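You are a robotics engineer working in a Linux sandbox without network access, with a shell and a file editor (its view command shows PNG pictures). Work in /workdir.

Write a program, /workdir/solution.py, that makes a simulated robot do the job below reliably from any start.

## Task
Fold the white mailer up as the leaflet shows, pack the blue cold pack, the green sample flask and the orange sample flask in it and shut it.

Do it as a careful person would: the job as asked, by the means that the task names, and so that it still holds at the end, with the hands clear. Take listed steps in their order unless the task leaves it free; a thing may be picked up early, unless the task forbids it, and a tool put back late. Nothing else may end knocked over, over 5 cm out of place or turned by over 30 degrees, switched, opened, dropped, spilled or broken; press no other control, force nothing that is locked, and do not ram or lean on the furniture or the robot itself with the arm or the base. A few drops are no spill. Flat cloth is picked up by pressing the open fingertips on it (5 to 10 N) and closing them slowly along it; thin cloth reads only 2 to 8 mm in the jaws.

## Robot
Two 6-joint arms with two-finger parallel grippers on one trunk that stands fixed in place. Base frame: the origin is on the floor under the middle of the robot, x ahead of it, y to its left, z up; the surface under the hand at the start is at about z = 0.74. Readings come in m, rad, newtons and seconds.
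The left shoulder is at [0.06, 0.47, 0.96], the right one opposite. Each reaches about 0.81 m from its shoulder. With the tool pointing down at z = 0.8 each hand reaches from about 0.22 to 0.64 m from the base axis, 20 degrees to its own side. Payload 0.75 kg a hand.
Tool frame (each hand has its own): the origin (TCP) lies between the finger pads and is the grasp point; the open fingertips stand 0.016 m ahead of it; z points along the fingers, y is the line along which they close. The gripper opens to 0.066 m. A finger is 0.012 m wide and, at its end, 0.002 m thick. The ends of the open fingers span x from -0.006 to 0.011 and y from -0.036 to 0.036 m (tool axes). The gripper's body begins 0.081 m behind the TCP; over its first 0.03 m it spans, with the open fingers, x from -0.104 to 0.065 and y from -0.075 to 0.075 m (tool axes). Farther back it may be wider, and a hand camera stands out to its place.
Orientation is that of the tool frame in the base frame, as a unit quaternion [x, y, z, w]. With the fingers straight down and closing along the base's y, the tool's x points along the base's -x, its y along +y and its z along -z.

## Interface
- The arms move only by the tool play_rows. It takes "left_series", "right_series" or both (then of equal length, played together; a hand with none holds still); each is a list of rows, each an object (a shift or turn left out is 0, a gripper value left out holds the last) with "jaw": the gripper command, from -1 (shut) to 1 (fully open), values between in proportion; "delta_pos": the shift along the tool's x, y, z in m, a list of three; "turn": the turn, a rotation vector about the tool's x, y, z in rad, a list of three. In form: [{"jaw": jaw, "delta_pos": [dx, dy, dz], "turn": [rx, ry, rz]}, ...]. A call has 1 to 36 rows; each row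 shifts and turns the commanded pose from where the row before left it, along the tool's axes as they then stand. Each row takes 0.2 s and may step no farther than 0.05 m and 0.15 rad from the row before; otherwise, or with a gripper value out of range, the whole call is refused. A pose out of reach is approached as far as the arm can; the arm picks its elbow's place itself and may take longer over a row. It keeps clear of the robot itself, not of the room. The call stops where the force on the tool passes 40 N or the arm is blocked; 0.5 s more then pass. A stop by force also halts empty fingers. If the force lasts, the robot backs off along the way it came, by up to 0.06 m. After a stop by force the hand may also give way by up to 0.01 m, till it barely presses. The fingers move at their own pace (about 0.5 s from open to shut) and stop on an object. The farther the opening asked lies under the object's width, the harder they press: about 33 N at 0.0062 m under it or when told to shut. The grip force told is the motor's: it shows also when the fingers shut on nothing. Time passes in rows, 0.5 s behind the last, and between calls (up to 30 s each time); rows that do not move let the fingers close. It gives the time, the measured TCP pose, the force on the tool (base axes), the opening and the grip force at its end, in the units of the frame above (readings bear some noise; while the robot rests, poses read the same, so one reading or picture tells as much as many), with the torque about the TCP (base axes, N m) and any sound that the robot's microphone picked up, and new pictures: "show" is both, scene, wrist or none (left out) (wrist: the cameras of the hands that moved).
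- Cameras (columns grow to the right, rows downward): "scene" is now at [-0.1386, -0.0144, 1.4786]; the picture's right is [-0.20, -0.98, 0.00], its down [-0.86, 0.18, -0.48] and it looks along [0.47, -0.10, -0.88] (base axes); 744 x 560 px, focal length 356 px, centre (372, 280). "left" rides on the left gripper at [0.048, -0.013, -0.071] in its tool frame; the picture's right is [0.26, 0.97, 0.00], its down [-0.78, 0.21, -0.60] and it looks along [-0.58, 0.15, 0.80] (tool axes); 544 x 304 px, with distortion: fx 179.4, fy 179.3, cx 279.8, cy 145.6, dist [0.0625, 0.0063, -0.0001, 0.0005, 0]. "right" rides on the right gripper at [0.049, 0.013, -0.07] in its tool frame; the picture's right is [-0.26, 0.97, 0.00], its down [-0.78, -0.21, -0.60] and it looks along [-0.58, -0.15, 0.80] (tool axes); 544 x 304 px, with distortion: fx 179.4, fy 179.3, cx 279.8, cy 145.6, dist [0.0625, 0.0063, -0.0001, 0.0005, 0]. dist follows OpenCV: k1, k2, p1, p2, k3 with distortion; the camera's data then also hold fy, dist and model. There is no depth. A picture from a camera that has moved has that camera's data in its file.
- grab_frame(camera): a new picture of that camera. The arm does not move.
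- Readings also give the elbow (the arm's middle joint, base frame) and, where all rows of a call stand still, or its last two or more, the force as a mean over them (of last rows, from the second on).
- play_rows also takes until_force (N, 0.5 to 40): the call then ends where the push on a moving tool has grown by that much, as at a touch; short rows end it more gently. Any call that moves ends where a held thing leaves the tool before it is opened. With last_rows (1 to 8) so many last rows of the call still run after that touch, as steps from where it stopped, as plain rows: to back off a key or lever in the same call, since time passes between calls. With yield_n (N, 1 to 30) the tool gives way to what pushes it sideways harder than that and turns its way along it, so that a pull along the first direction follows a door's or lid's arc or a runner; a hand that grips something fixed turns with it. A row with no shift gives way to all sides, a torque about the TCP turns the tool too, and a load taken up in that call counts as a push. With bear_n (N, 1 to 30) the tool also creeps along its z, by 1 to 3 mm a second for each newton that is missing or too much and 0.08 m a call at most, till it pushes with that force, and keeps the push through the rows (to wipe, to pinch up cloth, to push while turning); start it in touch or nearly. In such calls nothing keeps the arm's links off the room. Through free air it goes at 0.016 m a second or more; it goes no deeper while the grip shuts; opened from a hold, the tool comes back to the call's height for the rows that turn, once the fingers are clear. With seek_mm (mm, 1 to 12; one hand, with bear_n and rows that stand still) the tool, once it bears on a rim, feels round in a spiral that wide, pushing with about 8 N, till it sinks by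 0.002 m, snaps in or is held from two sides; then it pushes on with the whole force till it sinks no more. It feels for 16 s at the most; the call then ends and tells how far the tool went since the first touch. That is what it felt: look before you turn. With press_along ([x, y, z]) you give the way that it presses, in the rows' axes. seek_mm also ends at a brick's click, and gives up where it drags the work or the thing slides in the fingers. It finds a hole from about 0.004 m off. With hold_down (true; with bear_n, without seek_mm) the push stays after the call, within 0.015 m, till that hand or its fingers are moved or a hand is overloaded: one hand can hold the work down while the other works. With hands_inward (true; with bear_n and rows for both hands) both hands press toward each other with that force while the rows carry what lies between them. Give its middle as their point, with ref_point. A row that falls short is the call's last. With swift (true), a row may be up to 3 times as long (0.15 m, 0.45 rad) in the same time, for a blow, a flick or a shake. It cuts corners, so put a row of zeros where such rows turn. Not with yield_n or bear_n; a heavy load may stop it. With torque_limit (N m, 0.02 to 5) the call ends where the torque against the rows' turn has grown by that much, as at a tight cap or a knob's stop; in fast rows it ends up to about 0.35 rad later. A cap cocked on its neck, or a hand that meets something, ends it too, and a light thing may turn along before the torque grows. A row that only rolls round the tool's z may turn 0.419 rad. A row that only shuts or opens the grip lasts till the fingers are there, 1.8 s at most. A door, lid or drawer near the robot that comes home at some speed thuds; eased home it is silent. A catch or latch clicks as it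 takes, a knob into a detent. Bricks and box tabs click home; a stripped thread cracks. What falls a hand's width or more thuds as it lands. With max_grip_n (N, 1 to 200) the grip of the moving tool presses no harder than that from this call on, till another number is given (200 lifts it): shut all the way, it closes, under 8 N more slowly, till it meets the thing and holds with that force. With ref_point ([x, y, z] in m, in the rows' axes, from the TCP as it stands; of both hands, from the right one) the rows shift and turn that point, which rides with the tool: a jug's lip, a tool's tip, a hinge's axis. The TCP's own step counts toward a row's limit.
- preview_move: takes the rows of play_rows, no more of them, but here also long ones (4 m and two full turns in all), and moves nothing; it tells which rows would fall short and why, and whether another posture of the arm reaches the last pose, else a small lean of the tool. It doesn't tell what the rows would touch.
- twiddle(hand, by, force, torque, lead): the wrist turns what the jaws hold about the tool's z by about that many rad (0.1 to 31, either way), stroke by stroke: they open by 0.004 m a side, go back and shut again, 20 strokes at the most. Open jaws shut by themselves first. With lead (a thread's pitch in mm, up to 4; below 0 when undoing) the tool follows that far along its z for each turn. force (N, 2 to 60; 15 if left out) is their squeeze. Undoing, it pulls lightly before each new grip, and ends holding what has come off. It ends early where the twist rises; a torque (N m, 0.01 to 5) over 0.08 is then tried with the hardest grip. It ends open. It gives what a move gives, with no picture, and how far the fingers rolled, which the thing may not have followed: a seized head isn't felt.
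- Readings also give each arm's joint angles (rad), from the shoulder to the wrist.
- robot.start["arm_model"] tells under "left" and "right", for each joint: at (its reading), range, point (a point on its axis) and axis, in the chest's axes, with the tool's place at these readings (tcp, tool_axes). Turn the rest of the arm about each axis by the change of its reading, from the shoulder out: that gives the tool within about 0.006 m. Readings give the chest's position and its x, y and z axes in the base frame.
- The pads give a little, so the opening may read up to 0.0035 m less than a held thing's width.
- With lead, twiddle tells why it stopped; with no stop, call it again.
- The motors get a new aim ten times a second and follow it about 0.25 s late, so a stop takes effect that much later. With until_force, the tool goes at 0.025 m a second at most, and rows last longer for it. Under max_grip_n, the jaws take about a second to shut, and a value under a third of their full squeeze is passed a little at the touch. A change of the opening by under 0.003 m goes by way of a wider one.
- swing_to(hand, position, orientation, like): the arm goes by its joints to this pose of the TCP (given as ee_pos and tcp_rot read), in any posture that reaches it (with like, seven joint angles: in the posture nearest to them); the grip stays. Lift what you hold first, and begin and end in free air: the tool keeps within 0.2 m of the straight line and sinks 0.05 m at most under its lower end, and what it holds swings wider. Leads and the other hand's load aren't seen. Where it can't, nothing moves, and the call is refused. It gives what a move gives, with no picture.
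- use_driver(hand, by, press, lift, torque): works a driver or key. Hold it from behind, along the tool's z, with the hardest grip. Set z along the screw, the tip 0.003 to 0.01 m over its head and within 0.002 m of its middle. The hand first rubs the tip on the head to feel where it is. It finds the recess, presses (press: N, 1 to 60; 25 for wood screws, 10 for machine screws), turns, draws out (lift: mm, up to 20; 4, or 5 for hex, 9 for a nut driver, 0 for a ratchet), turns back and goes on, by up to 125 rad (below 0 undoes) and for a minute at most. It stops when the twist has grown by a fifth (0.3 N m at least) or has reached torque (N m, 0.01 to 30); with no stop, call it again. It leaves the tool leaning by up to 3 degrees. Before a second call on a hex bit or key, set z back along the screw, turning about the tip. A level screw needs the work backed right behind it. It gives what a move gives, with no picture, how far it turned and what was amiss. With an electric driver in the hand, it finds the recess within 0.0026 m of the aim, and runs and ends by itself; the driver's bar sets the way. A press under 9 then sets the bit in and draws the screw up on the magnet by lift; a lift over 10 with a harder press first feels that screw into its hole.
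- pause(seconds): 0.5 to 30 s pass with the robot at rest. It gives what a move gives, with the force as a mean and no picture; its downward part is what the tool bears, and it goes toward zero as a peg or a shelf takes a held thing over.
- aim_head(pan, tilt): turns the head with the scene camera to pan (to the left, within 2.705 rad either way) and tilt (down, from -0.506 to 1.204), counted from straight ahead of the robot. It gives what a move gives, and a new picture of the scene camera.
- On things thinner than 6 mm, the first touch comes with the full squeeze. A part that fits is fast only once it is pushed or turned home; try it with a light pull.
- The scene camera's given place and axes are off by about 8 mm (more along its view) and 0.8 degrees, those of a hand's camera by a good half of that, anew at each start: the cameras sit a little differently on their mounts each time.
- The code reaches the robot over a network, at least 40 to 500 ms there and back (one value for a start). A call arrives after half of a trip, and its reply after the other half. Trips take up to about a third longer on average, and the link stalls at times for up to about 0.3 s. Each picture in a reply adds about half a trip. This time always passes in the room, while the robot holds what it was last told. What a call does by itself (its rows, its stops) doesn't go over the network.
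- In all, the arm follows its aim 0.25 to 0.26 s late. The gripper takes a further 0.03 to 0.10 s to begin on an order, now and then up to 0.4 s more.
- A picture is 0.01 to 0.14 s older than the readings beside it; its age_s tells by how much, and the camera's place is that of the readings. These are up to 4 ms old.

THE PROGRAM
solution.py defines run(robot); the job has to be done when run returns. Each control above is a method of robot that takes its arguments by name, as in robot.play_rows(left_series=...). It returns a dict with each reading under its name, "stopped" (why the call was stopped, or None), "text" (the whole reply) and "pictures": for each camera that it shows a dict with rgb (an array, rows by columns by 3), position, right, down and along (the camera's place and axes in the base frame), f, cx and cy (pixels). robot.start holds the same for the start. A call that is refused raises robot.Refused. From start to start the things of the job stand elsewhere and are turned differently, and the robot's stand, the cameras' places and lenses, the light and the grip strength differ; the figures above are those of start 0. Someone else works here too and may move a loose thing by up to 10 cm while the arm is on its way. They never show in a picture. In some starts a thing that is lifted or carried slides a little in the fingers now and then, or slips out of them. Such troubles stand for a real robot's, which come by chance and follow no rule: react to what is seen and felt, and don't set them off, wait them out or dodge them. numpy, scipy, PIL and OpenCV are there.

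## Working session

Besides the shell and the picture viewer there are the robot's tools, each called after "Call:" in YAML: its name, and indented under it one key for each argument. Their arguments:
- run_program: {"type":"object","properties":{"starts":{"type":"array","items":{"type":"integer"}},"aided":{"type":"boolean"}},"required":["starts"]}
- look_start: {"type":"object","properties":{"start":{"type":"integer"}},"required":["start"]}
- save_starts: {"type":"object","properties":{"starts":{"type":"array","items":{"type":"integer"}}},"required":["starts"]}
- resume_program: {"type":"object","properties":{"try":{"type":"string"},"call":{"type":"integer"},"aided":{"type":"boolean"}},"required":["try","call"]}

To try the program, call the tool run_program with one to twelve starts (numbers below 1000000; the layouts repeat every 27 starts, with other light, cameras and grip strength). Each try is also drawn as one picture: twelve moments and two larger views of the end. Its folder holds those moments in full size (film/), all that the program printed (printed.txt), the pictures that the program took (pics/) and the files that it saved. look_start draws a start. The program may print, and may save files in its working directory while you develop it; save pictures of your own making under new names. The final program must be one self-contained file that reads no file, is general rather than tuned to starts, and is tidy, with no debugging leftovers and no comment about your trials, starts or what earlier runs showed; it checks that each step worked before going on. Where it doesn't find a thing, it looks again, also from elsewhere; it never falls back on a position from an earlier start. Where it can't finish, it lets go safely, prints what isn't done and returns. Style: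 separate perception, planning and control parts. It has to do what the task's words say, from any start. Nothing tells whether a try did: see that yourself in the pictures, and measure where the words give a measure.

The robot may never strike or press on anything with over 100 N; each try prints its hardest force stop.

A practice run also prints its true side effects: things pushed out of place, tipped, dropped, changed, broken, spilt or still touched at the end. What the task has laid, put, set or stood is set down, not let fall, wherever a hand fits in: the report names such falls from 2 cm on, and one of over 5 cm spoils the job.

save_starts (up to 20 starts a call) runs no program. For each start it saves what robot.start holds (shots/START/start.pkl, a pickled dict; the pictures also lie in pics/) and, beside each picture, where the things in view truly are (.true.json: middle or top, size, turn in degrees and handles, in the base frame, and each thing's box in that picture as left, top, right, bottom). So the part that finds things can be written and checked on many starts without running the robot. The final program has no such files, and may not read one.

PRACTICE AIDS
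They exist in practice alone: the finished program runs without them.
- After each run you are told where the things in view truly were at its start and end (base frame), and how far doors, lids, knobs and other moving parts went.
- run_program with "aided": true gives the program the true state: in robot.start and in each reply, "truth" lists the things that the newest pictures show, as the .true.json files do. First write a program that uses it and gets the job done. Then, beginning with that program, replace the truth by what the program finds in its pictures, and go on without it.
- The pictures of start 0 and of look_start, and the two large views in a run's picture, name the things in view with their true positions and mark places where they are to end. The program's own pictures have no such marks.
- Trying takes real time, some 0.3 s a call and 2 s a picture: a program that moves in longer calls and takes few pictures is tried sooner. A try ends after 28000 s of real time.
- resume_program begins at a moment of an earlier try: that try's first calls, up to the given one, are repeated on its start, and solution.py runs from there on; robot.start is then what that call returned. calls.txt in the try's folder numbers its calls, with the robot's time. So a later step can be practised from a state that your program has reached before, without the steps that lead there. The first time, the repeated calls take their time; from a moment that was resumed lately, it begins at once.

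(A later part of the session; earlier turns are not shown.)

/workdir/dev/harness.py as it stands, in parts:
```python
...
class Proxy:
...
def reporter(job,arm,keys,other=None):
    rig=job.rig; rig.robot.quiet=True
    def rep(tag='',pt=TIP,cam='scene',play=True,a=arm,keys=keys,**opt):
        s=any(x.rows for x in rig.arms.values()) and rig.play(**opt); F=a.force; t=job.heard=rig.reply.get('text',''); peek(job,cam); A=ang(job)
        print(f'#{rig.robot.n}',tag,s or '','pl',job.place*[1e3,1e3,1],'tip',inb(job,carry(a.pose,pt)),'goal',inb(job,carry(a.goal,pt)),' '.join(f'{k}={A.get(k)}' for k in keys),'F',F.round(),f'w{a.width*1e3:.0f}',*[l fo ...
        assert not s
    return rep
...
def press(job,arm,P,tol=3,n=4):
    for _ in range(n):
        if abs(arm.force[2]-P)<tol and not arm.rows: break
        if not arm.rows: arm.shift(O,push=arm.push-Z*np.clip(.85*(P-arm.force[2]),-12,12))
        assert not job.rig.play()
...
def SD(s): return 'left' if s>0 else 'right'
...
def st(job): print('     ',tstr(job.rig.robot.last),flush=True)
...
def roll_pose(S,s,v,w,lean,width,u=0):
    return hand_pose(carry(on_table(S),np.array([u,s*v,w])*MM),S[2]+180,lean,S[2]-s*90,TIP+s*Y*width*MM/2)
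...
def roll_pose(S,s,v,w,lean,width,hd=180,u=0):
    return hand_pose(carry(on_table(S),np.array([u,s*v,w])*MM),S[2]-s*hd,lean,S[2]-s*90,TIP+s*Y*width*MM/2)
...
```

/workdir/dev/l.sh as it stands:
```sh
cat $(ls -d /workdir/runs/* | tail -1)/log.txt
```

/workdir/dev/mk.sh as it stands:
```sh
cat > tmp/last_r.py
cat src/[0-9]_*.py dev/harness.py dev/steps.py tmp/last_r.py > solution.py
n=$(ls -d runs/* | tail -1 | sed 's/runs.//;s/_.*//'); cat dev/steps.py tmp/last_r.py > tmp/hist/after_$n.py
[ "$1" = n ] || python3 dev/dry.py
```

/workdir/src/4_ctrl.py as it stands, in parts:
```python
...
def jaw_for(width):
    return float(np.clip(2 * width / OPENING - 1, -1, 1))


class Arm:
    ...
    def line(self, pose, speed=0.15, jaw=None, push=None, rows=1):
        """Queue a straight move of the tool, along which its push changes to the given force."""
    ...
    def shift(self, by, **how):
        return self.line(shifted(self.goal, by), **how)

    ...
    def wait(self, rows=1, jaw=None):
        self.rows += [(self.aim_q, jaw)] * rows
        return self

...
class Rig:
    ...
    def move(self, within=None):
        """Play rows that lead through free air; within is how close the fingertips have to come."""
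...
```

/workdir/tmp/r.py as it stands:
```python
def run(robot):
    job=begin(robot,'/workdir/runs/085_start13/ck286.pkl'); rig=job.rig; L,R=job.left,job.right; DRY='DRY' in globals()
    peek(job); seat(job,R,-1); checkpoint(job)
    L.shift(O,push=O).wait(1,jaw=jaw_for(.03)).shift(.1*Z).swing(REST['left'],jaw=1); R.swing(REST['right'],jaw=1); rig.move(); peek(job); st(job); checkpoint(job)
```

Call:
resume_program:
  try: "085_start13"
  call: 286
  aided: true

```text
start 13: the program ran to its end; ended at 400 s after 31 calls; force stops 0; side effects: none; picture: runs/086_start13/film.png
truly, at the start (base frame, m): white mailer middle [0.295, -0.243, 0.741], turned -92.0 degrees; blue cold pack middle [0.355, 0.093, 0.748], turned 11.0 degrees; white mailer inside top [0.299, -0.243, 0.743], turned -92.0 degrees; green sample flask middle [0.508, -0.024, 0.749], turned -65.0 degrees; orange sample flask middle [0.545, -0.453, 0.749], turned -124.0 degrees; white mailer right back ear middle [0.386, -0.362, 0.741], turned to 0.0 degrees (shut 90.0, open 0.0); white mailer right lid wing middle [0.482, -0.359, 0.741], turned to 0.0 degrees (shut 90.0, open 0.0); white mailer left inner wall middle [0.303, -0.031, 0.741], turned to 0.0 degrees (shut 90.0, open 0.0); white mailer left wall top middle [0.301, -0.071, 0.741], turned to 0.0 degrees (shut 90.0, open 0.0); white mailer left outer wall middle [0.3, -0.112, 0.741], turned to -0.0 degrees (shut 90.0, open 0.0); white mailer right wall top middle [0.289, -0.414, 0.741], turned to 0.0 degrees (shut 90.0, open 0.0); white mailer right outer wall middle [0.291, -0.374, 0.741], turned to -0.0 degrees (shut 90.0, open 0.0); white mailer right inner wall middle [0.288, -0.455, 0.741], turned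 to 0.0 degrees (shut 90.0, open 0.0); white mailer back wall middle [0.392, -0.246, 0.741], turned to -0.0 degrees (shut 90.0, open 0.0); white mailer lid middle [0.487, -0.249, 0.741], turned to -0.0 degrees (shut 90.0, open 0.0); white mailer left front ear middle [0.204, -0.123, 0.741], turned to -0.0 degrees (shut 90.0, open 0.0)
truly, at the end (base frame, m): white mailer middle [0.339, -0.065, 0.741], turned -87.0 degrees; blue cold pack middle [0.315, 0.128, 0.748], turned 24.0 degrees; white mailer inside top [0.343, -0.065, 0.743], turned -87.0 degrees; orange sample flask middle [0.54, -0.388, 0.749], turned -125.0 degrees; white mailer left lid wing middle [0.4, 0.048, 0.873], turned to 9.1 degrees (shut 90.0, open 0.0); white mailer left wall top middle [0.334, 0.025, 0.817], turned to 85.0 degrees (shut 90.0, open 0.0); yellow cream spout middle [0.291, 0.262, 0.76], turned -55.0 degrees; white mailer left outer wall middle [0.334, 0.028, 0.779], turned to 89.6 degrees (shut 90.0, open 0.0); white mailer left inner wall middle [0.334, 0.021, 0.78], turned to 94.4 degrees (shut 90.0, open 0.0); white mailer tuck flap middle [0.425, -0.06, 0.963], turned to 0.5 degrees (shut 90.0, open 0.0); milk tank middle [0.515, 0.245, 0.782], turned -90.0 degrees; white mailer right wall top middle [0.348, -0.206, 0.802], turned to 52.6 degrees (shut 90.0, open 0.0); white mailer lid middle [0.411, -0.061, 0.873], turned to -5.1 degrees (shut 90.0, open 0.0); white mailer right lid wing middle [0.418, -0.171, 0.873], turned to -0.8 degrees (shut 90.0, open 0.0); white mailer right inner wall middle [0.346, -0.172, 0.819], turned to 55.1 degrees (shut 90.0, open 0.0); orange float middle [0.325, 0.415, 0.75], turned -90.0 degrees
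truly, parts that move: white mailer right back ear turns from 90 (shut) to 0 (open) degrees: 0 at the start, -29.1 to 153.7 on the way, 83.7 at the end; white mailer right lid wing turns from 90 (shut) to 0 (open) degrees: 0 at the start, -0.9 to 0 on the way, -0.8 at the end; white mailer left inner wall turns from 90 (shut) to 0 (open) degrees: 0 at the start, 0 to 94.4 on the way, 94.4 at the end; white mailer left wall top turns from 90 (shut) to 0 (open) degrees: 0 at the start, 0 to 86.6 on the way, 85 at the end; white mailer left outer wall turns from 90 (shut) to 0 (open) degrees: -0 at the start, -0 to 90.3 on the way, 89.6 at the end; white mailer right wall top turns from 90 (shut) to 0 (open) degrees: 0 at the start, 0 to 90.9 on the way, 52.6 at the end; white mailer right outer wall turns from 90 (shut) to 0 (open) degrees: -0 at the start, -0.1 to 91.1 on the way, 49.2 at the end; white mailer right inner wall turns from 90 (shut) to 0 (open) degrees: 0 at the start, 0 to 92.9 on the way, 55.1 at the end
```

```bash
cd /workdir; sh dev/l.sh | cut -c1-220
```

```text
#287 t0 grab scene base [0.348, -0.058, 0.741] yaw 4 tilt 0 | F=84 B=86 RFe=90 RBe=89 Lo=90 Lt=86 Li=94 Ro=89 Rt=91 Ri=62 Lw=9 Rw=-1 
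#289 open  pl [353.3 -57.4   4.4] tip [-12.6 -96.5  15.7] goal [ -9.9 -97.6  18.7] Ro=89.1 Rt=90.6 Ri=71.1 F=84.0 B=86.5 F [-0.  4.  2.] w61
#291 push  pl [349.7 -63.4   5.4] tip [-12.4 -86.8  15.2] goal [ -7.4 -91.8  18.7] Ro=89.2 Rt=85.5 Ri=81.6 F=84.0 B=86.5 F [1. 7. 0.] w29
#293 up  pl [348.3 -67.6   4.4] tip [ -8.7 -83.7  35.7] goal [ -4.2 -87.8  40.7] Ro=89.2 Rt=80.8 Ri=88.2 F=84.0 B=86.5 F [ 0.  6. -1.] w20
#295 down  pl [349.3 -64.2   5. ] tip [ -7.5 -86.5  22.1] goal [ -6.4 -91.1  18.7] Ro=89.2 Rt=79.3 Ri=90.4 F=84.0 B=86.5 F [-3.  2. 10.] w20
#297 up  pl [347.3 -68.4   4.4] tip [ -7.2 -84.5  35.4] goal [ -3.1 -87.1  40.7] Ro=89.3 Rt=78.0 Ri=92.3 F=83.9 B=86.5 F [ 1.  4. -2.] w19
#299 down  pl [348.1 -64.2   5. ] tip [ -6.  -86.7  21.4] goal [ -5.2 -91.2  18.7] Ro=89.3 Rt=78.0 Ri=92.4 F=83.9 B=86.5 F [-4.  2.  8.] w20
#301 up  pl [346.3 -68.2   4.3] tip [ -5.7 -84.7  35.8] goal [ -2.  -87.4  40.7] Ro=89.3 Rt=77.7 Ri=92.8 F=83.9 B=86.5 F [ 0.  4. -6.] w19
#303 down  pl [347.3 -64.2   5. ] tip [ -4.8 -87.1  22.2] goal [ -4.4 -91.3  18.7] Ro=89.3 Rt=77.7 Ri=92.9 F=83.9 B=86.5 F [-0.  2. 10.] w19
#305 off  pl [345.3 -64.8   3.7] tip [  0.1 -93.5 103.8] goal [ -0.3 -90.9 108.7] Ro=50.5 Rt=52.5 Ri=55.1 F=83.9 B=86.5 F [-0.  0. -4.] w45
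#313 pressed  pl [344.7 -63.4   3.5] tip [ -2.8 -88.1  77.6] goal [ -4.2 -90.   77. ] Ro=50.5 Rt=54.9 Ri=61.5 F=84.0 B=86.5 F [ 2. -0. 23.] w0
#315 off  pl [344.7 -63.4   3.5] tip [ -5.4 -90.7 105.5] goal [ -4.2 -90.  107. ] Ro=49.2 Rt=52.6 Ri=55.1 F=83.9 B=86.5 F [ 0. -0. -6.] w0
      base [0.339, -0.065, 0.741] yaw 3 tilt 0 | F=84 B=86 RFe=81 RBe=84 Lo=90 Lt=86 Li=94 Ro=49 Rt=53 Ri=55 lid=-5 Lw=9
== checkpoint 315 
      base [0.339, -0.065, 0.741] yaw 3 tilt 0 | Lo=90 Lt=85 Li=94 Rt=53 Ri=55 lid=-5 Lw=9 Rw=-1 flap=0
== checkpoint 317 
```

```bash
cd /workdir; cat >> dev/steps.py <<'E'
def seat(job,a,s,u=-10):
    k=SD(s)[0].upper(); rep=reporter(job,a,(k+'o',k+'t',k+'i','F','B')); pl=job.place.copy()
    a.line(roll_pose(pl,s,70,15,-3,62,180,u),.04,jaw=jaw_for(.062)); rep('open')
    a.wait(4,jaw=-1); rep('push',max_grip_n=5)
    for i in range(3):
        a.wait(1,jaw=-1).shift(.022*Z,speed=.02); rep('up',max_grip_n=10+3*i)
        a.wait(1,jaw=-1).shift(-.022*Z,speed=.015); rep('down',max_grip_n=4)
        if 'click' in job.heard: break
    a.wait(2,jaw=jaw_for(.045)).shift(.09*Z); rep('off',max_grip_n=200); pl=job.place.copy()
    at=lambda w: roll_pose(pl,s,88.5,w,0,0,180,-5)
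    a.line(at(100),jaw=-1).line(at(86),.05); job.rig.move(within=.002)
    a.line(at(77),.03); press(job,a,24); rep('pressed')
    a.shift(O,push=O).shift(.03*Z); rep('off'); st(job)
E
sh dev/mk.sh < tmp/r.py
```

```text
dry ok, sim s 30
```

Call:
resume_program:
  try: "085_start13"
  call: 286
  aided: true

```text
start 13: the program ran to its end; ended at 400 s after 30 calls; force stops 0; side effects: none; picture: runs/087_start13/film.png
truly, at the start (base frame, m): white mailer middle [0.295, -0.243, 0.741], turned -92.0 degrees; blue cold pack middle [0.355, 0.093, 0.748], turned 11.0 degrees; white mailer inside top [0.299, -0.243, 0.743], turned -92.0 degrees; green sample flask middle [0.508, -0.024, 0.749], turned -65.0 degrees; orange sample flask middle [0.545, -0.453, 0.749], turned -124.0 degrees; white mailer right back ear middle [0.386, -0.362, 0.741], turned to 0.0 degrees (shut 90.0, open 0.0); white mailer right lid wing middle [0.482, -0.359, 0.741], turned to 0.0 degrees (shut 90.0, open 0.0); white mailer left inner wall middle [0.303, -0.031, 0.741], turned to 0.0 degrees (shut 90.0, open 0.0); white mailer left wall top middle [0.301, -0.071, 0.741], turned to 0.0 degrees (shut 90.0, open 0.0); white mailer left outer wall middle [0.3, -0.112, 0.741], turned to -0.0 degrees (shut 90.0, open 0.0); white mailer right wall top middle [0.289, -0.414, 0.741], turned to 0.0 degrees (shut 90.0, open 0.0); white mailer right outer wall middle [0.291, -0.374, 0.741], turned to -0.0 degrees (shut 90.0, open 0.0); white mailer right inner wall middle [0.288, -0.455, 0.741], turned to 0.0 degrees (shut 90.0, open 0.0); white mailer back wall middle [0.392, -0.246, 0.741], turned to -0.0 degrees (shut 90.0, open 0.0); white mailer lid middle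 [0.487, -0.249, 0.741], turned to -0.0 degrees (shut 90.0, open 0.0); white mailer left front ear middle [0.204, -0.123, 0.741], turned to -0.0 degrees (shut 90.0, open 0.0)
truly, at the end (base frame, m): white mailer middle [0.341, -0.064, 0.741], turned -86.0 degrees; blue cold pack middle [0.315, 0.128, 0.748], turned 24.0 degrees; white mailer inside top [0.345, -0.064, 0.743], turned -86.0 degrees; orange sample flask middle [0.54, -0.388, 0.749], turned -125.0 degrees; white mailer left lid wing middle [0.401, 0.05, 0.873], turned to 9.1 degrees (shut 90.0, open 0.0); white mailer left wall top middle [0.335, 0.026, 0.817], turned to 84.4 degrees (shut 90.0, open 0.0); yellow cream spout middle [0.291, 0.262, 0.76], turned -55.0 degrees; white mailer left outer wall middle [0.334, 0.029, 0.779], turned to 89.6 degrees (shut 90.0, open 0.0); white mailer left inner wall middle [0.335, 0.022, 0.78], turned to 95.0 degrees (shut 90.0, open 0.0); white mailer tuck flap middle [0.426, -0.058, 0.963], turned to 0.5 degrees (shut 90.0, open 0.0); milk tank middle [0.515, 0.245, 0.782], turned -90.0 degrees; white mailer lid middle [0.413, -0.059, 0.873], turned to -5.1 degrees (shut 90.0, open 0.0); white mailer right lid wing middle [0.422, -0.168, 0.873], turned to -0.8 degrees (shut 90.0, open 0.0); orange float middle [0.325, 0.415, 0.75], turned -90.0 degrees; brass bowl nut middle [0.215, 0.4, 0.746], turned -180.0 degrees; white mailer right wall top middle [0.348, -0.154, 0.817], turned to 84.9 degrees (shut 90.0, open 0.0)
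truly, parts that move: white mailer right back ear turns from 90 (shut) to 0 (open) degrees: 0 at the start, 0 to 0 on the way, 0 at the end; white mailer right lid wing turns from 90 (shut) to 0 (open) degrees: 0 at the start, -0.9 to 0 on the way, -0.8 at the end; white mailer left inner wall turns from 90 (shut) to 0 (open) degrees: 0 at the start, 0 to 95.2 on the way, 95 at the end; white mailer left wall top turns from 90 (shut) to 0 (open) degrees: 0 at the start, 0 to 86.6 on the way, 84.4 at the end; white mailer left outer wall turns from 90 (shut) to 0 (open) degrees: -0 at the start, -0 to 90.3 on the way, 89.6 at the end; white mailer right wall top turns from 90 (shut) to 0 (open) degrees: 0 at the start, 0 to 90.7 on the way, 84.9 at the end; white mailer right outer wall turns from 90 (shut) to 0 (open) degrees: -0 at the start, -0 to 90.2 on the way, 89.6 at the end; white mailer right inner wall turns from 90 (shut) to 0 (open) degrees: 0 at the start, 0 to 110.1 on the way, 94.5 at the end
```

```bash
cd /workdir; sh dev/l.sh | cut -c1-220
```

```text
#287 t0 grab scene base [0.348, -0.058, 0.741] yaw 4 tilt 0 | F=84 B=86 Lo=90 Lt=86 Li=94 Ro=89 Rt=91 Ri=62 lid=-5 Lw=9 Rw=-1 flap=0 
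#289 open  pl [353.3 -57.4   4.4] tip [-12.4 -98.8  13.7] goal [ -9.9 -99.6  16.6] Ro=89.3 Rt=90.7 Ri=73.6 F=84.0 B=86.5 F [-1.  3.  3.] w61
#291 push  pl [348.3 -65.    5.1] tip [-11.2 -86.5  13.4] goal [ -5.5 -92.3  16.6] Ro=89.3 Rt=75.7 Ri=95.9 F=84.0 B=86.5 F [-1.  6.  2.] w19
#293 up  pl [348.3 -68.    5. ] tip [-11.4 -89.1  30.9] goal [ -5.  -89.3  38.6] Ro=90.0 Rt=69.9 Ri=110.1 F=84.0 B=86.5 F [-1.  4. -9.] w9
#295 down  pl [350.3 -63.8   5.6] tip [-11.1 -91.1  15.5] goal [ -8.3 -93.3  16.6] Ro=90.0 Rt=74.4 Ri=105.8 F=83.9 B=86.5 F [-2.  2.  5.] w8
#297 up  pl [349.3 -67.8   5.1] tip [-11.2 -88.9  31.1] goal [ -6.3 -89.4  38.6] Ro=89.9 Rt=72.5 Ri=107.6 F=83.9 B=86.5 F [  2.   5. -10.] w8
#299 down  pl [350.1 -64.    5.6] tip [-11.2 -91.   15.2] goal [ -8.1 -93.1  16.6] Ro=90.0 Rt=76.5 Ri=103.8 F=83.9 B=86.5 F [-4.  0.  5.] w8
#301 up  pl [349.3 -67.8   5.1] tip [-11.2 -88.9  30.7] goal [ -6.3 -89.5  38.6] Ro=89.9 Rt=73.5 Ri=106.6 F=83.9 B=86.5 F [ 1.  7. -9.] w8
#303 down  pl [349.3 -64.    5.6] tip [-10.8 -91.   14.4] goal [ -7.3 -93.2  16.6] Ro=90.1 Rt=77.8 Ri=102.4 F=83.9 B=86.5 F [-5. -1.  5.] w8
#305 off  pl [347.7 -63.2   4.8] tip [ -4.  -97.7 101.2] goal [ -4.5 -94.2 106.6] Ro=89.7 Rt=77.8 Ri=101.5 F=83.8 B=86.5 F [ 1.  0. -5.] w45
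#312 pressed  pl [347.3 -63.    4.4] tip [ -4.7 -87.7  76.7] goal [ -4.1 -88.8  77. ] Ro=90.2 Rt=84.8 Ri=94.6 F=83.8 B=86.5 F [-1.  0. 21.] w0
#314 off  pl [347.3 -63.    4.4] tip [ -5.  -89.  106.1] goal [ -4.1 -88.8 107. ] Ro=89.6 Rt=84.9 Ri=94.5 F=83.8 B=86.5 F [-0.  1. -5.] w0
      base [0.342, -0.065, 0.741] yaw 4 tilt 0 | F=84 B=86 Lo=90 Lt=85 Li=95 Ro=90 Rt=85 Ri=94 lid=-5 Lw=9 flap=0
== checkpoint 314 
      base [0.341, -0.064, 0.741] yaw 4 tilt 0 | Lo=90 Lt=84 Li=95 Rt=85 lid=-5 Lw=9 Rw=-1 flap=0
== checkpoint 316 
```

```bash
cd /workdir; ls; wc -l src/*.py dev/*.py; ls runs | tail -5
```

```text
dev
pics
runs
shots
solution.py
src
start0
tmp
   88 src/0_head.py
  100 src/1_model.py
  205 src/2_percept.py
   76 src/3_kin.py
  198 src/4_ctrl.py
   16 src/5_plan.py
   36 src/6_job.py
   64 dev/design.py
   33 dev/dry.py
   55 dev/exp_lib.py
   52 dev/fingfit.py
   47 dev/flatfit.py
  266 dev/harness.py
   23 dev/kin.py
   17 dev/lib0.py
   19 dev/mont.py
   14 dev/off.py
  334 dev/steps.py
 1643 total
083_start13
084_start13
085_start13
086_start13
087_start13
```

```bash
cd /workdir; cat src/0_head.py src/1_model.py src/3_kin.py src/4_ctrl.py
```

```text
"""Fold the white mailer, pack the cold pack and both flasks into it, and shut it.

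Parts: geometry, the mailer's model, perception, kinematics, control, planning, and the job.
Lengths are metres and angles of creases and turns are degrees. Poses are 4 x 4 matrices.
The mailer's own frame lies on the table under the middle of its floor: u points to the
lid, v to the left and w up.
"""
import re

import cv2
import numpy as np
from scipy import ndimage, optimize
from scipy.spatial.transform import Rotation

TABLE = 0.74
HANDS = ("left", "right")
MM = 0.001


class Trouble(Exception):
    """A step of the job that could not be done."""


# ----------------------------------------------------------------------------------------
# Geometry
# ----------------------------------------------------------------------------------------

X, Y, Z = np.eye(3)


def unit(v):
    v = np.asarray(v, float)
    return v / np.linalg.norm(v, axis=-1, keepdims=True)


def from_rotvec(v):
    return cv2.Rodrigues(np.asarray(v, float))[0]


def to_rotvec(matrix):
    return Rotation.from_matrix(matrix).as_rotvec()


def turn(axis, degrees):
    return from_rotvec(np.asarray(axis, float) * np.radians(degrees))


def frame(position=(0, 0, 0), rotation=np.eye(3)):
    pose = np.eye(4)
    pose[:3, :3], pose[:3, 3] = rotation, position
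    return pose


def inverse(pose):
    return frame(-pose[:3, :3].T @ pose[:3, 3], pose[:3, :3].T)


def carry(pose, points):
    return np.asarray(points, float) @ pose[:3, :3].T + pose[:3, 3]


def shifted(pose, by):
    return frame(pose[:3, 3] + by, pose[:3, :3])


def nudged(pose, step):
    """The pose shifted by step[:3] and turned about its own origin by step[3:]."""
    return frame(pose[:3, 3] + step[:3], from_rotvec(step[3:]) @ pose[:3, :3])


def about(point, axis, degrees):
    """The motion that turns about an axis through a point."""
    rotation = turn(axis, degrees)
    return frame(point - rotation @ point, rotation)


def gap(start, end):
    """The step that nudges start to end."""
    return np.r_[end[:3, 3] - start[:3, 3], to_rotvec(end[:3, :3] @ start[:3, :3].T)]


def on_table(place):
    """The pose of a place (x, y, yaw) on the table."""
    return frame([place[0], place[1], TABLE], turn(Z, place[2]))


def wrap(degrees, period=360):
    return (degrees + period / 2) % period - period / 2


# ----------------------------------------------------------------------------------------
# The mailer's model
# ----------------------------------------------------------------------------------------

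CARD = 3 * MM

# The left half of the flat blank's outline as (u, v) in mm; None marks a slit between panels.
HALF_OUTLINE = [
    (316.5, 0), (316.5, 58), (314, 68), (308, 74), (299, 76.5), (249, 77.5), (249, 82), (241, 82),
    (220, 146.5), (185, 146.5), (172, 141), (160, 132), (150, 121), (143, 110), (138, 97), (136, 82), None,
    (131, 90), (131, 121), (117, 144.5), (66, 144.5), None,
    (60, 150), (60, 168), (56.5, 170), (56, 175), (53, 248.5),
    (-53, 248.5), (-56, 175), (-56.5, 170), (-60, 168), (-60, 150), None,
    (-66, 144.5), (-117, 144.5), (-131, 121), (-131, 90), (-134, 90), (-134, 15)]


def flat_polygon():
    half = np.array([corner for corner in HALF_OUTLINE if corner]) * MM
    return np.vstack([half, half[::-1] * [1, -1]])


def flat_edges(spacing=4):
    """Points along the flat blank's upper rim, with the rim's outward normals."""
    points, normals = [], []
    for start, end in zip(HALF_OUTLINE, HALF_OUTLINE[1:]):
        if start is None or end is None or np.hypot(*np.subtract(end, start)) < 6:
            continue
        along = np.subtract(end, start)
        count = int(max(1, np.hypot(*along) // spacing))
        for share in (np.arange(count) + 0.5) / count:
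            u, v = start + share * along
            for side in (1, -1):
                points.append([u * MM, side * v * MM, CARD - 0.2 * MM])
                normals.append(unit([along[1], -side * along[0], 0]))
    return np.array(points), np.array(normals)


def mirrored(corners):
    return corners + [(u, -v) for u, v in corners[::-1]]


def lay_out_panels():
    """Each panel's parent, its outline in the flat blank, and the way it extends from its crease.

    An outline begins and ends on the panel's crease. Parents come before their children.
    """
    panels = {"floor": (None, mirrored([(-59, 93), (59, 93)]), None),
              "front": ("floor", mirrored([(-59, 90), (-134, 90)]), -X),
              "back": ("floor", mirrored([(59, 90), (134, 90)]), X),
              "lid": ("back", mirrored([(134, 82), (249, 82)]), X),
              "flap": ("lid", mirrored([(249, 77.5), (299, 76.5), (308, 74), (314, 68), (316.5, 58)]), X)}
    ear = [(62, 90), (62, 141), (66, 144.5), (117, 144.5), (131, 121), (131, 90)]
    wing = [(136, 82), (138, 97), (143, 110), (150, 121), (160, 132), (172, 141), (185, 146.5), (220, 146.5), (241, 82)]
    for side, sign in SIDES.items():
        for name, parent, outline in (
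                ("front ear", "front", [(-u, v) for u, v in ear]), ("back ear", "back", ear), ("wing", "lid", wing),
                ("outer", "floor", [(-60, 93), (-60, 168), (60, 168), (60, 93)]),
                ("top", side + " outer", [(-56.5, 168), (-56, 175), (56, 175), (56.5, 168)]),
                ("inner", side + " top", [(-56, 175), (-53, 248.5), (53, 248.5), (56, 175)])):
            panels[f"{side} {name}"] = (parent, [(u, sign * v) for u, v in outline], sign * Y)
    return {name: (parent, np.array(outline) * MM, way) for name, (parent, outline, way) in panels.items()}


SIDES = {"left": 1, "right": -1}
PANELS = lay_out_panels()


class Mailer:
    """The mailer's state: its place (x, y, yaw) on the table and how far each crease is folded."""

    def __init__(self, place, folds=()):
        self.place = np.array(place, float)
        self.folds = {**dict.fromkeys(list(PANELS)[1:], 0.0), **dict(folds)}

    def with_folds(self, folds):
        return Mailer(self.place, {**self.folds, **folds})

    def pose(self, panel="floor"):
        """The pose that carries a panel's points from the flat blank to where they are."""
        parent, outline, way = PANELS[panel]
        if parent is None:
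            return on_table(self.place)
        return self.pose(parent) @ about([*outline[0], CARD / 2], np.cross(way, Z), self.folds[panel])

    def point(self, u, v, w=0, panel="floor"):
        """Where a point of a panel is, given in mm in the flat blank."""
        return carry(self.pose(panel), np.array([u, v, w]) * MM)

    def distance(self, panel, points):
        """About how far points are from a panel; negative inside it."""
        local = carry(inverse(self.pose(panel)), points)
        outline = PANELS[panel][1]
        along = unit(np.roll(outline, -1, 0) - outline)
        normals = along[:, ::-1] * [1, -1]
        normals *= np.sign(((outline - outline.mean(0)) * normals).sum(1))[:, None]
        beside = (local[:, :2] @ normals.T - (outline * normals).sum(1)).max(1)
        above = abs(local[:, 2] - CARD / 2) - CARD / 2
        return np.hypot(np.maximum(beside, 0), np.maximum(above, 0)) + np.minimum(np.maximum(beside, above), 0)


# ----------------------------------------------------------------------------------------
# Kinematics
# ----------------------------------------------------------------------------------------

class Chain:
    """One arm's joints, and how far its hand truly lies from where the motors read it."""

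    JOINTS = [0, 1, 3, 4, 5, 6]
    # Spread of the errors: joint zeros, shoulder shift, tool shift and tool turn.
    ERROR_SPREAD = np.r_[0.03, 0.01, 0.01, 0.05, 0.035, 0.04, [0.003] * 3, [0.0012] * 3, 0.004, 0.004, 0.01]

    def __init__(self, start, hand):
        model, chest = start["arm_model"][hand], np.array(start["chest position"])
        self.zero = np.array(model["at"])[self.JOINTS]
        self.limits = np.array(model["range"])[self.JOINTS]
        self.points = np.array(model["point"])[self.JOINTS] + chest
        self.axes = unit(np.array(model["axis"])[self.JOINTS])
        axes = Rotation.from_matrix(np.array(model["tool_axes"]).T).as_matrix()
        self.tool = frame(model["tcp"] + chest, axes)
        self.shoulder = self.points[1]
        self.error = np.zeros(len(self.ERROR_SPREAD))

    def links(self, q):
        """The read pose of the tool at joint angles q, its Jacobian and the joints' places."""
        rotation, shift = np.eye(3), np.zeros(3)
        axes, points = np.empty((6, 3)), np.empty((6, 3))
        for i in range(6):
            axes[i], points[i] = rotation @ self.axes[i], rotation @ self.points[i] + shift
            rotation = rotation @ from_rotvec(self.axes[i] * (q[i] - self.zero[i]))
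            shift = points[i] - rotation @ self.points[i]
        pose = frame(shift, rotation) @ self.tool
        return pose, np.vstack([np.cross(axes, pose[:3, 3] - points).T, axes.T]), points

    def read_pose(self, q):
        return self.links(q)[0]

    def true_pose(self, q, error=None):
        error = self.error if error is None else error
        return shifted(self.read_pose(q + error[:6]), error[6:9]) @ frame(error[9:12], from_rotvec(error[12:]))

    def _solve(self, pose, q, offset):
        weights = np.array([1, 1, 1, 0.2, 0.2, 0.2])
        for _ in range(40):
            now, jacobian, _ = self.links(q + offset)
            miss = gap(now, pose) * weights
            if np.linalg.norm(miss) < 5e-5:
                break
            jacobian = jacobian * weights[:, None]
            step = jacobian.T @ np.linalg.solve(jacobian @ jacobian.T + 2e-5 * np.eye(6), miss)
            q = np.clip(q + step * min(1, 0.4 / abs(step).max()), self.limits[:, 0], self.limits[:, 1])
        return q, np.linalg.norm(miss)

    def read_joints(self, pose, near):
        """The joint angles at which the motors read this pose."""
        return self._solve(pose, near, 0)[0]

    def joints(self, pose, near):
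        """The joint angles that truly put the tool at this pose, and by how much they miss it."""
        error = self.error
        flange = shifted(pose @ inverse(frame(error[9:12], from_rotvec(error[12:]))), -error[6:9])
        return self._solve(flange, near, error[:6])

    def posture(self, pose):
        """The joint angles for a pose with the elbow up and the wrist bent down, or None."""
        reach = pose[:3, 3] - 0.2 * pose[:3, 2] - self.shoulder
        heading = np.arctan2(reach[1], reach[0])
        guess = np.array([heading * self.axes[0][2], 0.4, 1.3, 0, 1.4, 0])
        rest = self.read_pose(guess)[:3, :3]
        roll = rest.T @ pose[:3, :3]
        sense = self.axes[5] @ self.tool[:3, 2]
        guess[5] = np.clip(sense * np.arctan2(roll[1, 0] - roll[0, 1], roll[0, 0] + roll[1, 1]), -2.9, 2.9)
        q, miss = self.joints(pose, guess)
        roomy = min((q - self.limits[:, 0]).min(), (self.limits[:, 1] - q).min()) > 0.08
        return q if miss < 0.001 and roomy and q[2] > 0.25 and q[4] > 0.15 else None


# ----------------------------------------------------------------------------------------
# Control
# ----------------------------------------------------------------------------------------

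ROW_TIME = 0.2
ROW_SHIFT, ROW_TURN, ROWS_PER_CALL = 0.042, 0.135, 36
DOWN = np.diag([-1.0, 1.0, -1.0])
TIP = np.array([0.004, 0, 0.017])


def hand_pose(position, heading=0, lean=0, toward=0, point=TIP):
    """The tool's pose with its point at a position.

    The hand's camera looks along the bearing heading and the jaws close across it; the
    fingers lean from straight down toward the bearing toward.
    """
    rotation = turn(turn(Z, toward) @ -Y, lean) @ turn(Z, heading) @ DOWN
    return frame(position - rotation @ point, rotation)


def jaw_for(width):
    return float(np.clip(2 * width / OPENING - 1, -1, 1))


class Arm:
    """One arm: where it is, where it is meant to go, and the rows queued for it.

    The joints are soft and have friction. So the motors are aimed ahead of the goal: by the
    friction's dead band in the direction of travel, and by the give that yields a wanted push.
    """

    STIFFNESS = np.array([43, 265, 227, 10.4, 37, 10.4])
    DEAD_BAND = np.array([5, 10, 6, 2, 2, 4]) * 1e-3

    def __init__(self, hand, start):
        self.hand, self.chain = hand, Chain(start, hand)
        self.take(start)
        self.pushing_point = TIP
        self.resync()

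    def take(self, reply):
        rotation = Rotation.from_quat(reply[self.hand + "_tcp_rot"]).as_matrix()
        self.read = frame(reply[self.hand + "_ee_pos"], rotation)
        self.q = self.chain.read_joints(self.read, np.array(reply[self.hand + "_joint angles"])[Chain.JOINTS])
        self.force = np.array(reply[self.hand + "_ft_force"])
        self.width = reply[self.hand + "_grip_width"]

    def resync(self):
        """Take the place where the arm has got to as its goal and as the motors' aim."""
        self.sent_q = self.aim_q = self.goal_q = self.q
        self.lead, self.push, self.rows = np.zeros(6), np.zeros(3), []

    @property
    def pose(self):
        return self.chain.true_pose(self.q)

    @property
    def tip(self):
        return carry(self.pose, TIP)

    @property
    def goal(self):
        return self.chain.true_pose(self.goal_q)

    def _step(self, q, jaw=None):
        """Queue one step of the goal; it takes more than one row only where one is too short."""
        self.lead = np.clip(self.lead + 3 * (q - self.goal_q), -self.DEAD_BAND, self.DEAD_BAND)
        self.goal_q = q
        pose, jacobian, _ = self.chain.links(q)
        wrench = np.r_[self.push, np.cross(pose[:3, :3] @ self.pushing_point, self.push)]
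        start, end = self.aim_q, q + self.lead + jacobian.T @ wrench / self.STIFFNESS
        step = gap(self.chain.read_pose(start), self.chain.read_pose(end))
        count = int(max(np.linalg.norm(step[:3]) / 0.048, np.linalg.norm(step[3:]) / 0.146)) + 1
        self.rows += [(start + share * (end - start), jaw) for share in np.arange(1, count + 1) / count]
        self.aim_q = end

    def send(self, count):
        """The first queued rows in the robot's form, as steps from the motors' last aim."""
        series = []
        for aim_q, jaw in self.rows[:count]:
            while True:
                step = inverse(self.chain.read_pose(self.sent_q)) @ self.chain.read_pose(aim_q)
                shift, rotation = step[:3, 3], to_rotvec(step[:3, :3])
                if np.linalg.norm(shift) < 0.0495 and np.linalg.norm(rotation) < 0.149:
                    break
                aim_q = 0.9 * aim_q + 0.1 * self.sent_q
            self.sent_q = aim_q
            series.append({"delta_pos": shift.tolist(), "turn": rotation.tolist(), **({} if jaw is None else {"jaw": jaw})})
        return series

    def line(self, pose, speed=0.15, jaw=None, push=None, rows=1):
        """Queue a straight move of the tool, along which its push changes to the given force."""
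        start, first_push = self.goal, self.push
        step = gap(start, pose)
        count = int(np.ceil(max(np.linalg.norm(step[:3]) / (speed * ROW_TIME), np.linalg.norm(step[3:]) / ROW_TURN, rows)))
        for share in np.arange(1, count + 1) / count:
            q, miss = self.chain.joints(nudged(start, share * step), self.goal_q)
            if miss > 0.003:
                raise Trouble(f"the {self.hand} hand cannot reach {pose[:3, 3].round(3)}")
            if push is not None:
                self.push = first_push + share * (push - first_push)
            self._step(q, jaw)
        return self

    def shift(self, by, **how):
        return self.line(shifted(self.goal, by), **how)

    def swing(self, pose, jaw=None):
        """Queue a move by the joints, through free air."""
        end = self.chain.posture(pose)
        if end is None:
            raise Trouble(f"the {self.hand} hand cannot reach {pose[:3, 3].round(3)}")
        path = np.linspace(self.goal_q, end, 25)
        poses = [self.chain.read_pose(q) for q in path]
        steps = np.array([gap(a, b) for a, b in zip(poses, poses[1:])])
        rows = np.maximum(np.linalg.norm(steps[:, :3], axis=1) / ROW_SHIFT, np.linalg.norm(steps[:, 3:], axis=1) / ROW_TURN)
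        rows = np.r_[0, np.cumsum(rows + 1e-6)]
        for at in np.linspace(0, rows[-1], int(rows[-1]) + 2)[1:]:
            self._step(np.array([np.interp(at, rows, joint) for joint in path.T]), jaw)
        return self

    def wait(self, rows=1, jaw=None):
        self.rows += [(self.aim_q, jaw)] * rows
        return self

    def learn(self, share):
        """Put a share of what the last free move fell short by down to the motors' aim."""
        self.sent_q = self.aim_q = self.aim_q - share * (self.goal_q - self.q)
        self.lead = np.clip(self.lead + 3 * (self.goal_q - self.q), -self.DEAD_BAND, self.DEAD_BAND)

    def miss(self):
        return np.linalg.norm(self.tip - carry(self.goal, TIP))


class Rig:
    """Both arms and the cameras."""

    def __init__(self, robot):
        self.robot, self.reply = robot, robot.start
        self.arms = {hand: Arm(hand, robot.start) for hand in HANDS}
        pictures = robot.start["pictures"]
        self.mounts = {hand: find_mount(pictures[hand], inverse(arm.read) @ told_pose(pictures[hand]))
                       for hand, arm in self.arms.items()}
        self.scene_pose = told_pose(pictures["scene"])

    def take(self, reply):
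        self.reply = reply
        for arm in self.arms.values():
            arm.take(reply)

    def play(self, **options):
        """Play the queued rows of both arms. Returns why they were stopped, or None."""
        moving = [arm for arm in self.arms.values() if arm.rows]
        count = max(len(arm.rows) for arm in moving)
        for arm in moving:
            arm.wait(count - len(arm.rows))
        for _ in range(count + 8):
            series = {arm.hand + "_series": arm.send(ROWS_PER_CALL) for arm in moving}
            self.take(self.robot.play_rows(**series, **options))
            stopped, done = self.reply["stopped"], ROWS_PER_CALL
            if stopped and "left the tool" not in stopped:
                break
            if stopped:
                # Loose card that springs off the fingers ends a call too, and slackens both arms: go on from there.
                done = int(re.search(r"row (\d+)", stopped)[1]) - 1
                for arm in self.arms.values():
                    arm.sent_q = arm.q
                    arm.wait()
                    if arm not in moving:
                        self.take(self.robot.play_rows(**{arm.hand + "_series": arm.wait().send(2)}))
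                        arm.rows = []
            for arm in moving:
                arm.rows = arm.rows[done:]
            if not moving[0].rows:
                return None
        for arm in self.arms.values():
            arm.resync()
        return stopped

    def move(self, within=None):
        """Play rows that lead through free air; within is how close the fingertips have to come."""
        moving = [arm for arm in self.arms.values() if arm.rows]
        for _ in range(4):
            if self.play():
                raise Trouble(f"a hand was stopped on its way: {self.reply['stopped']}")
            off = [arm for arm in moving if within and arm.miss() > within]
            for arm in moving:
                arm.learn(0.9 if arm in off else 0.3)
            if not off:
                return
            moving = [arm.shift(np.zeros(3)) for arm in off]
        self.play()

    def view(self, camera):
        pose = self.scene_pose if camera == "scene" else self.arms[camera].pose @ self.mounts[camera]
        return View(self.robot.grab_frame(camera=camera)["pictures"][camera], pose)
```

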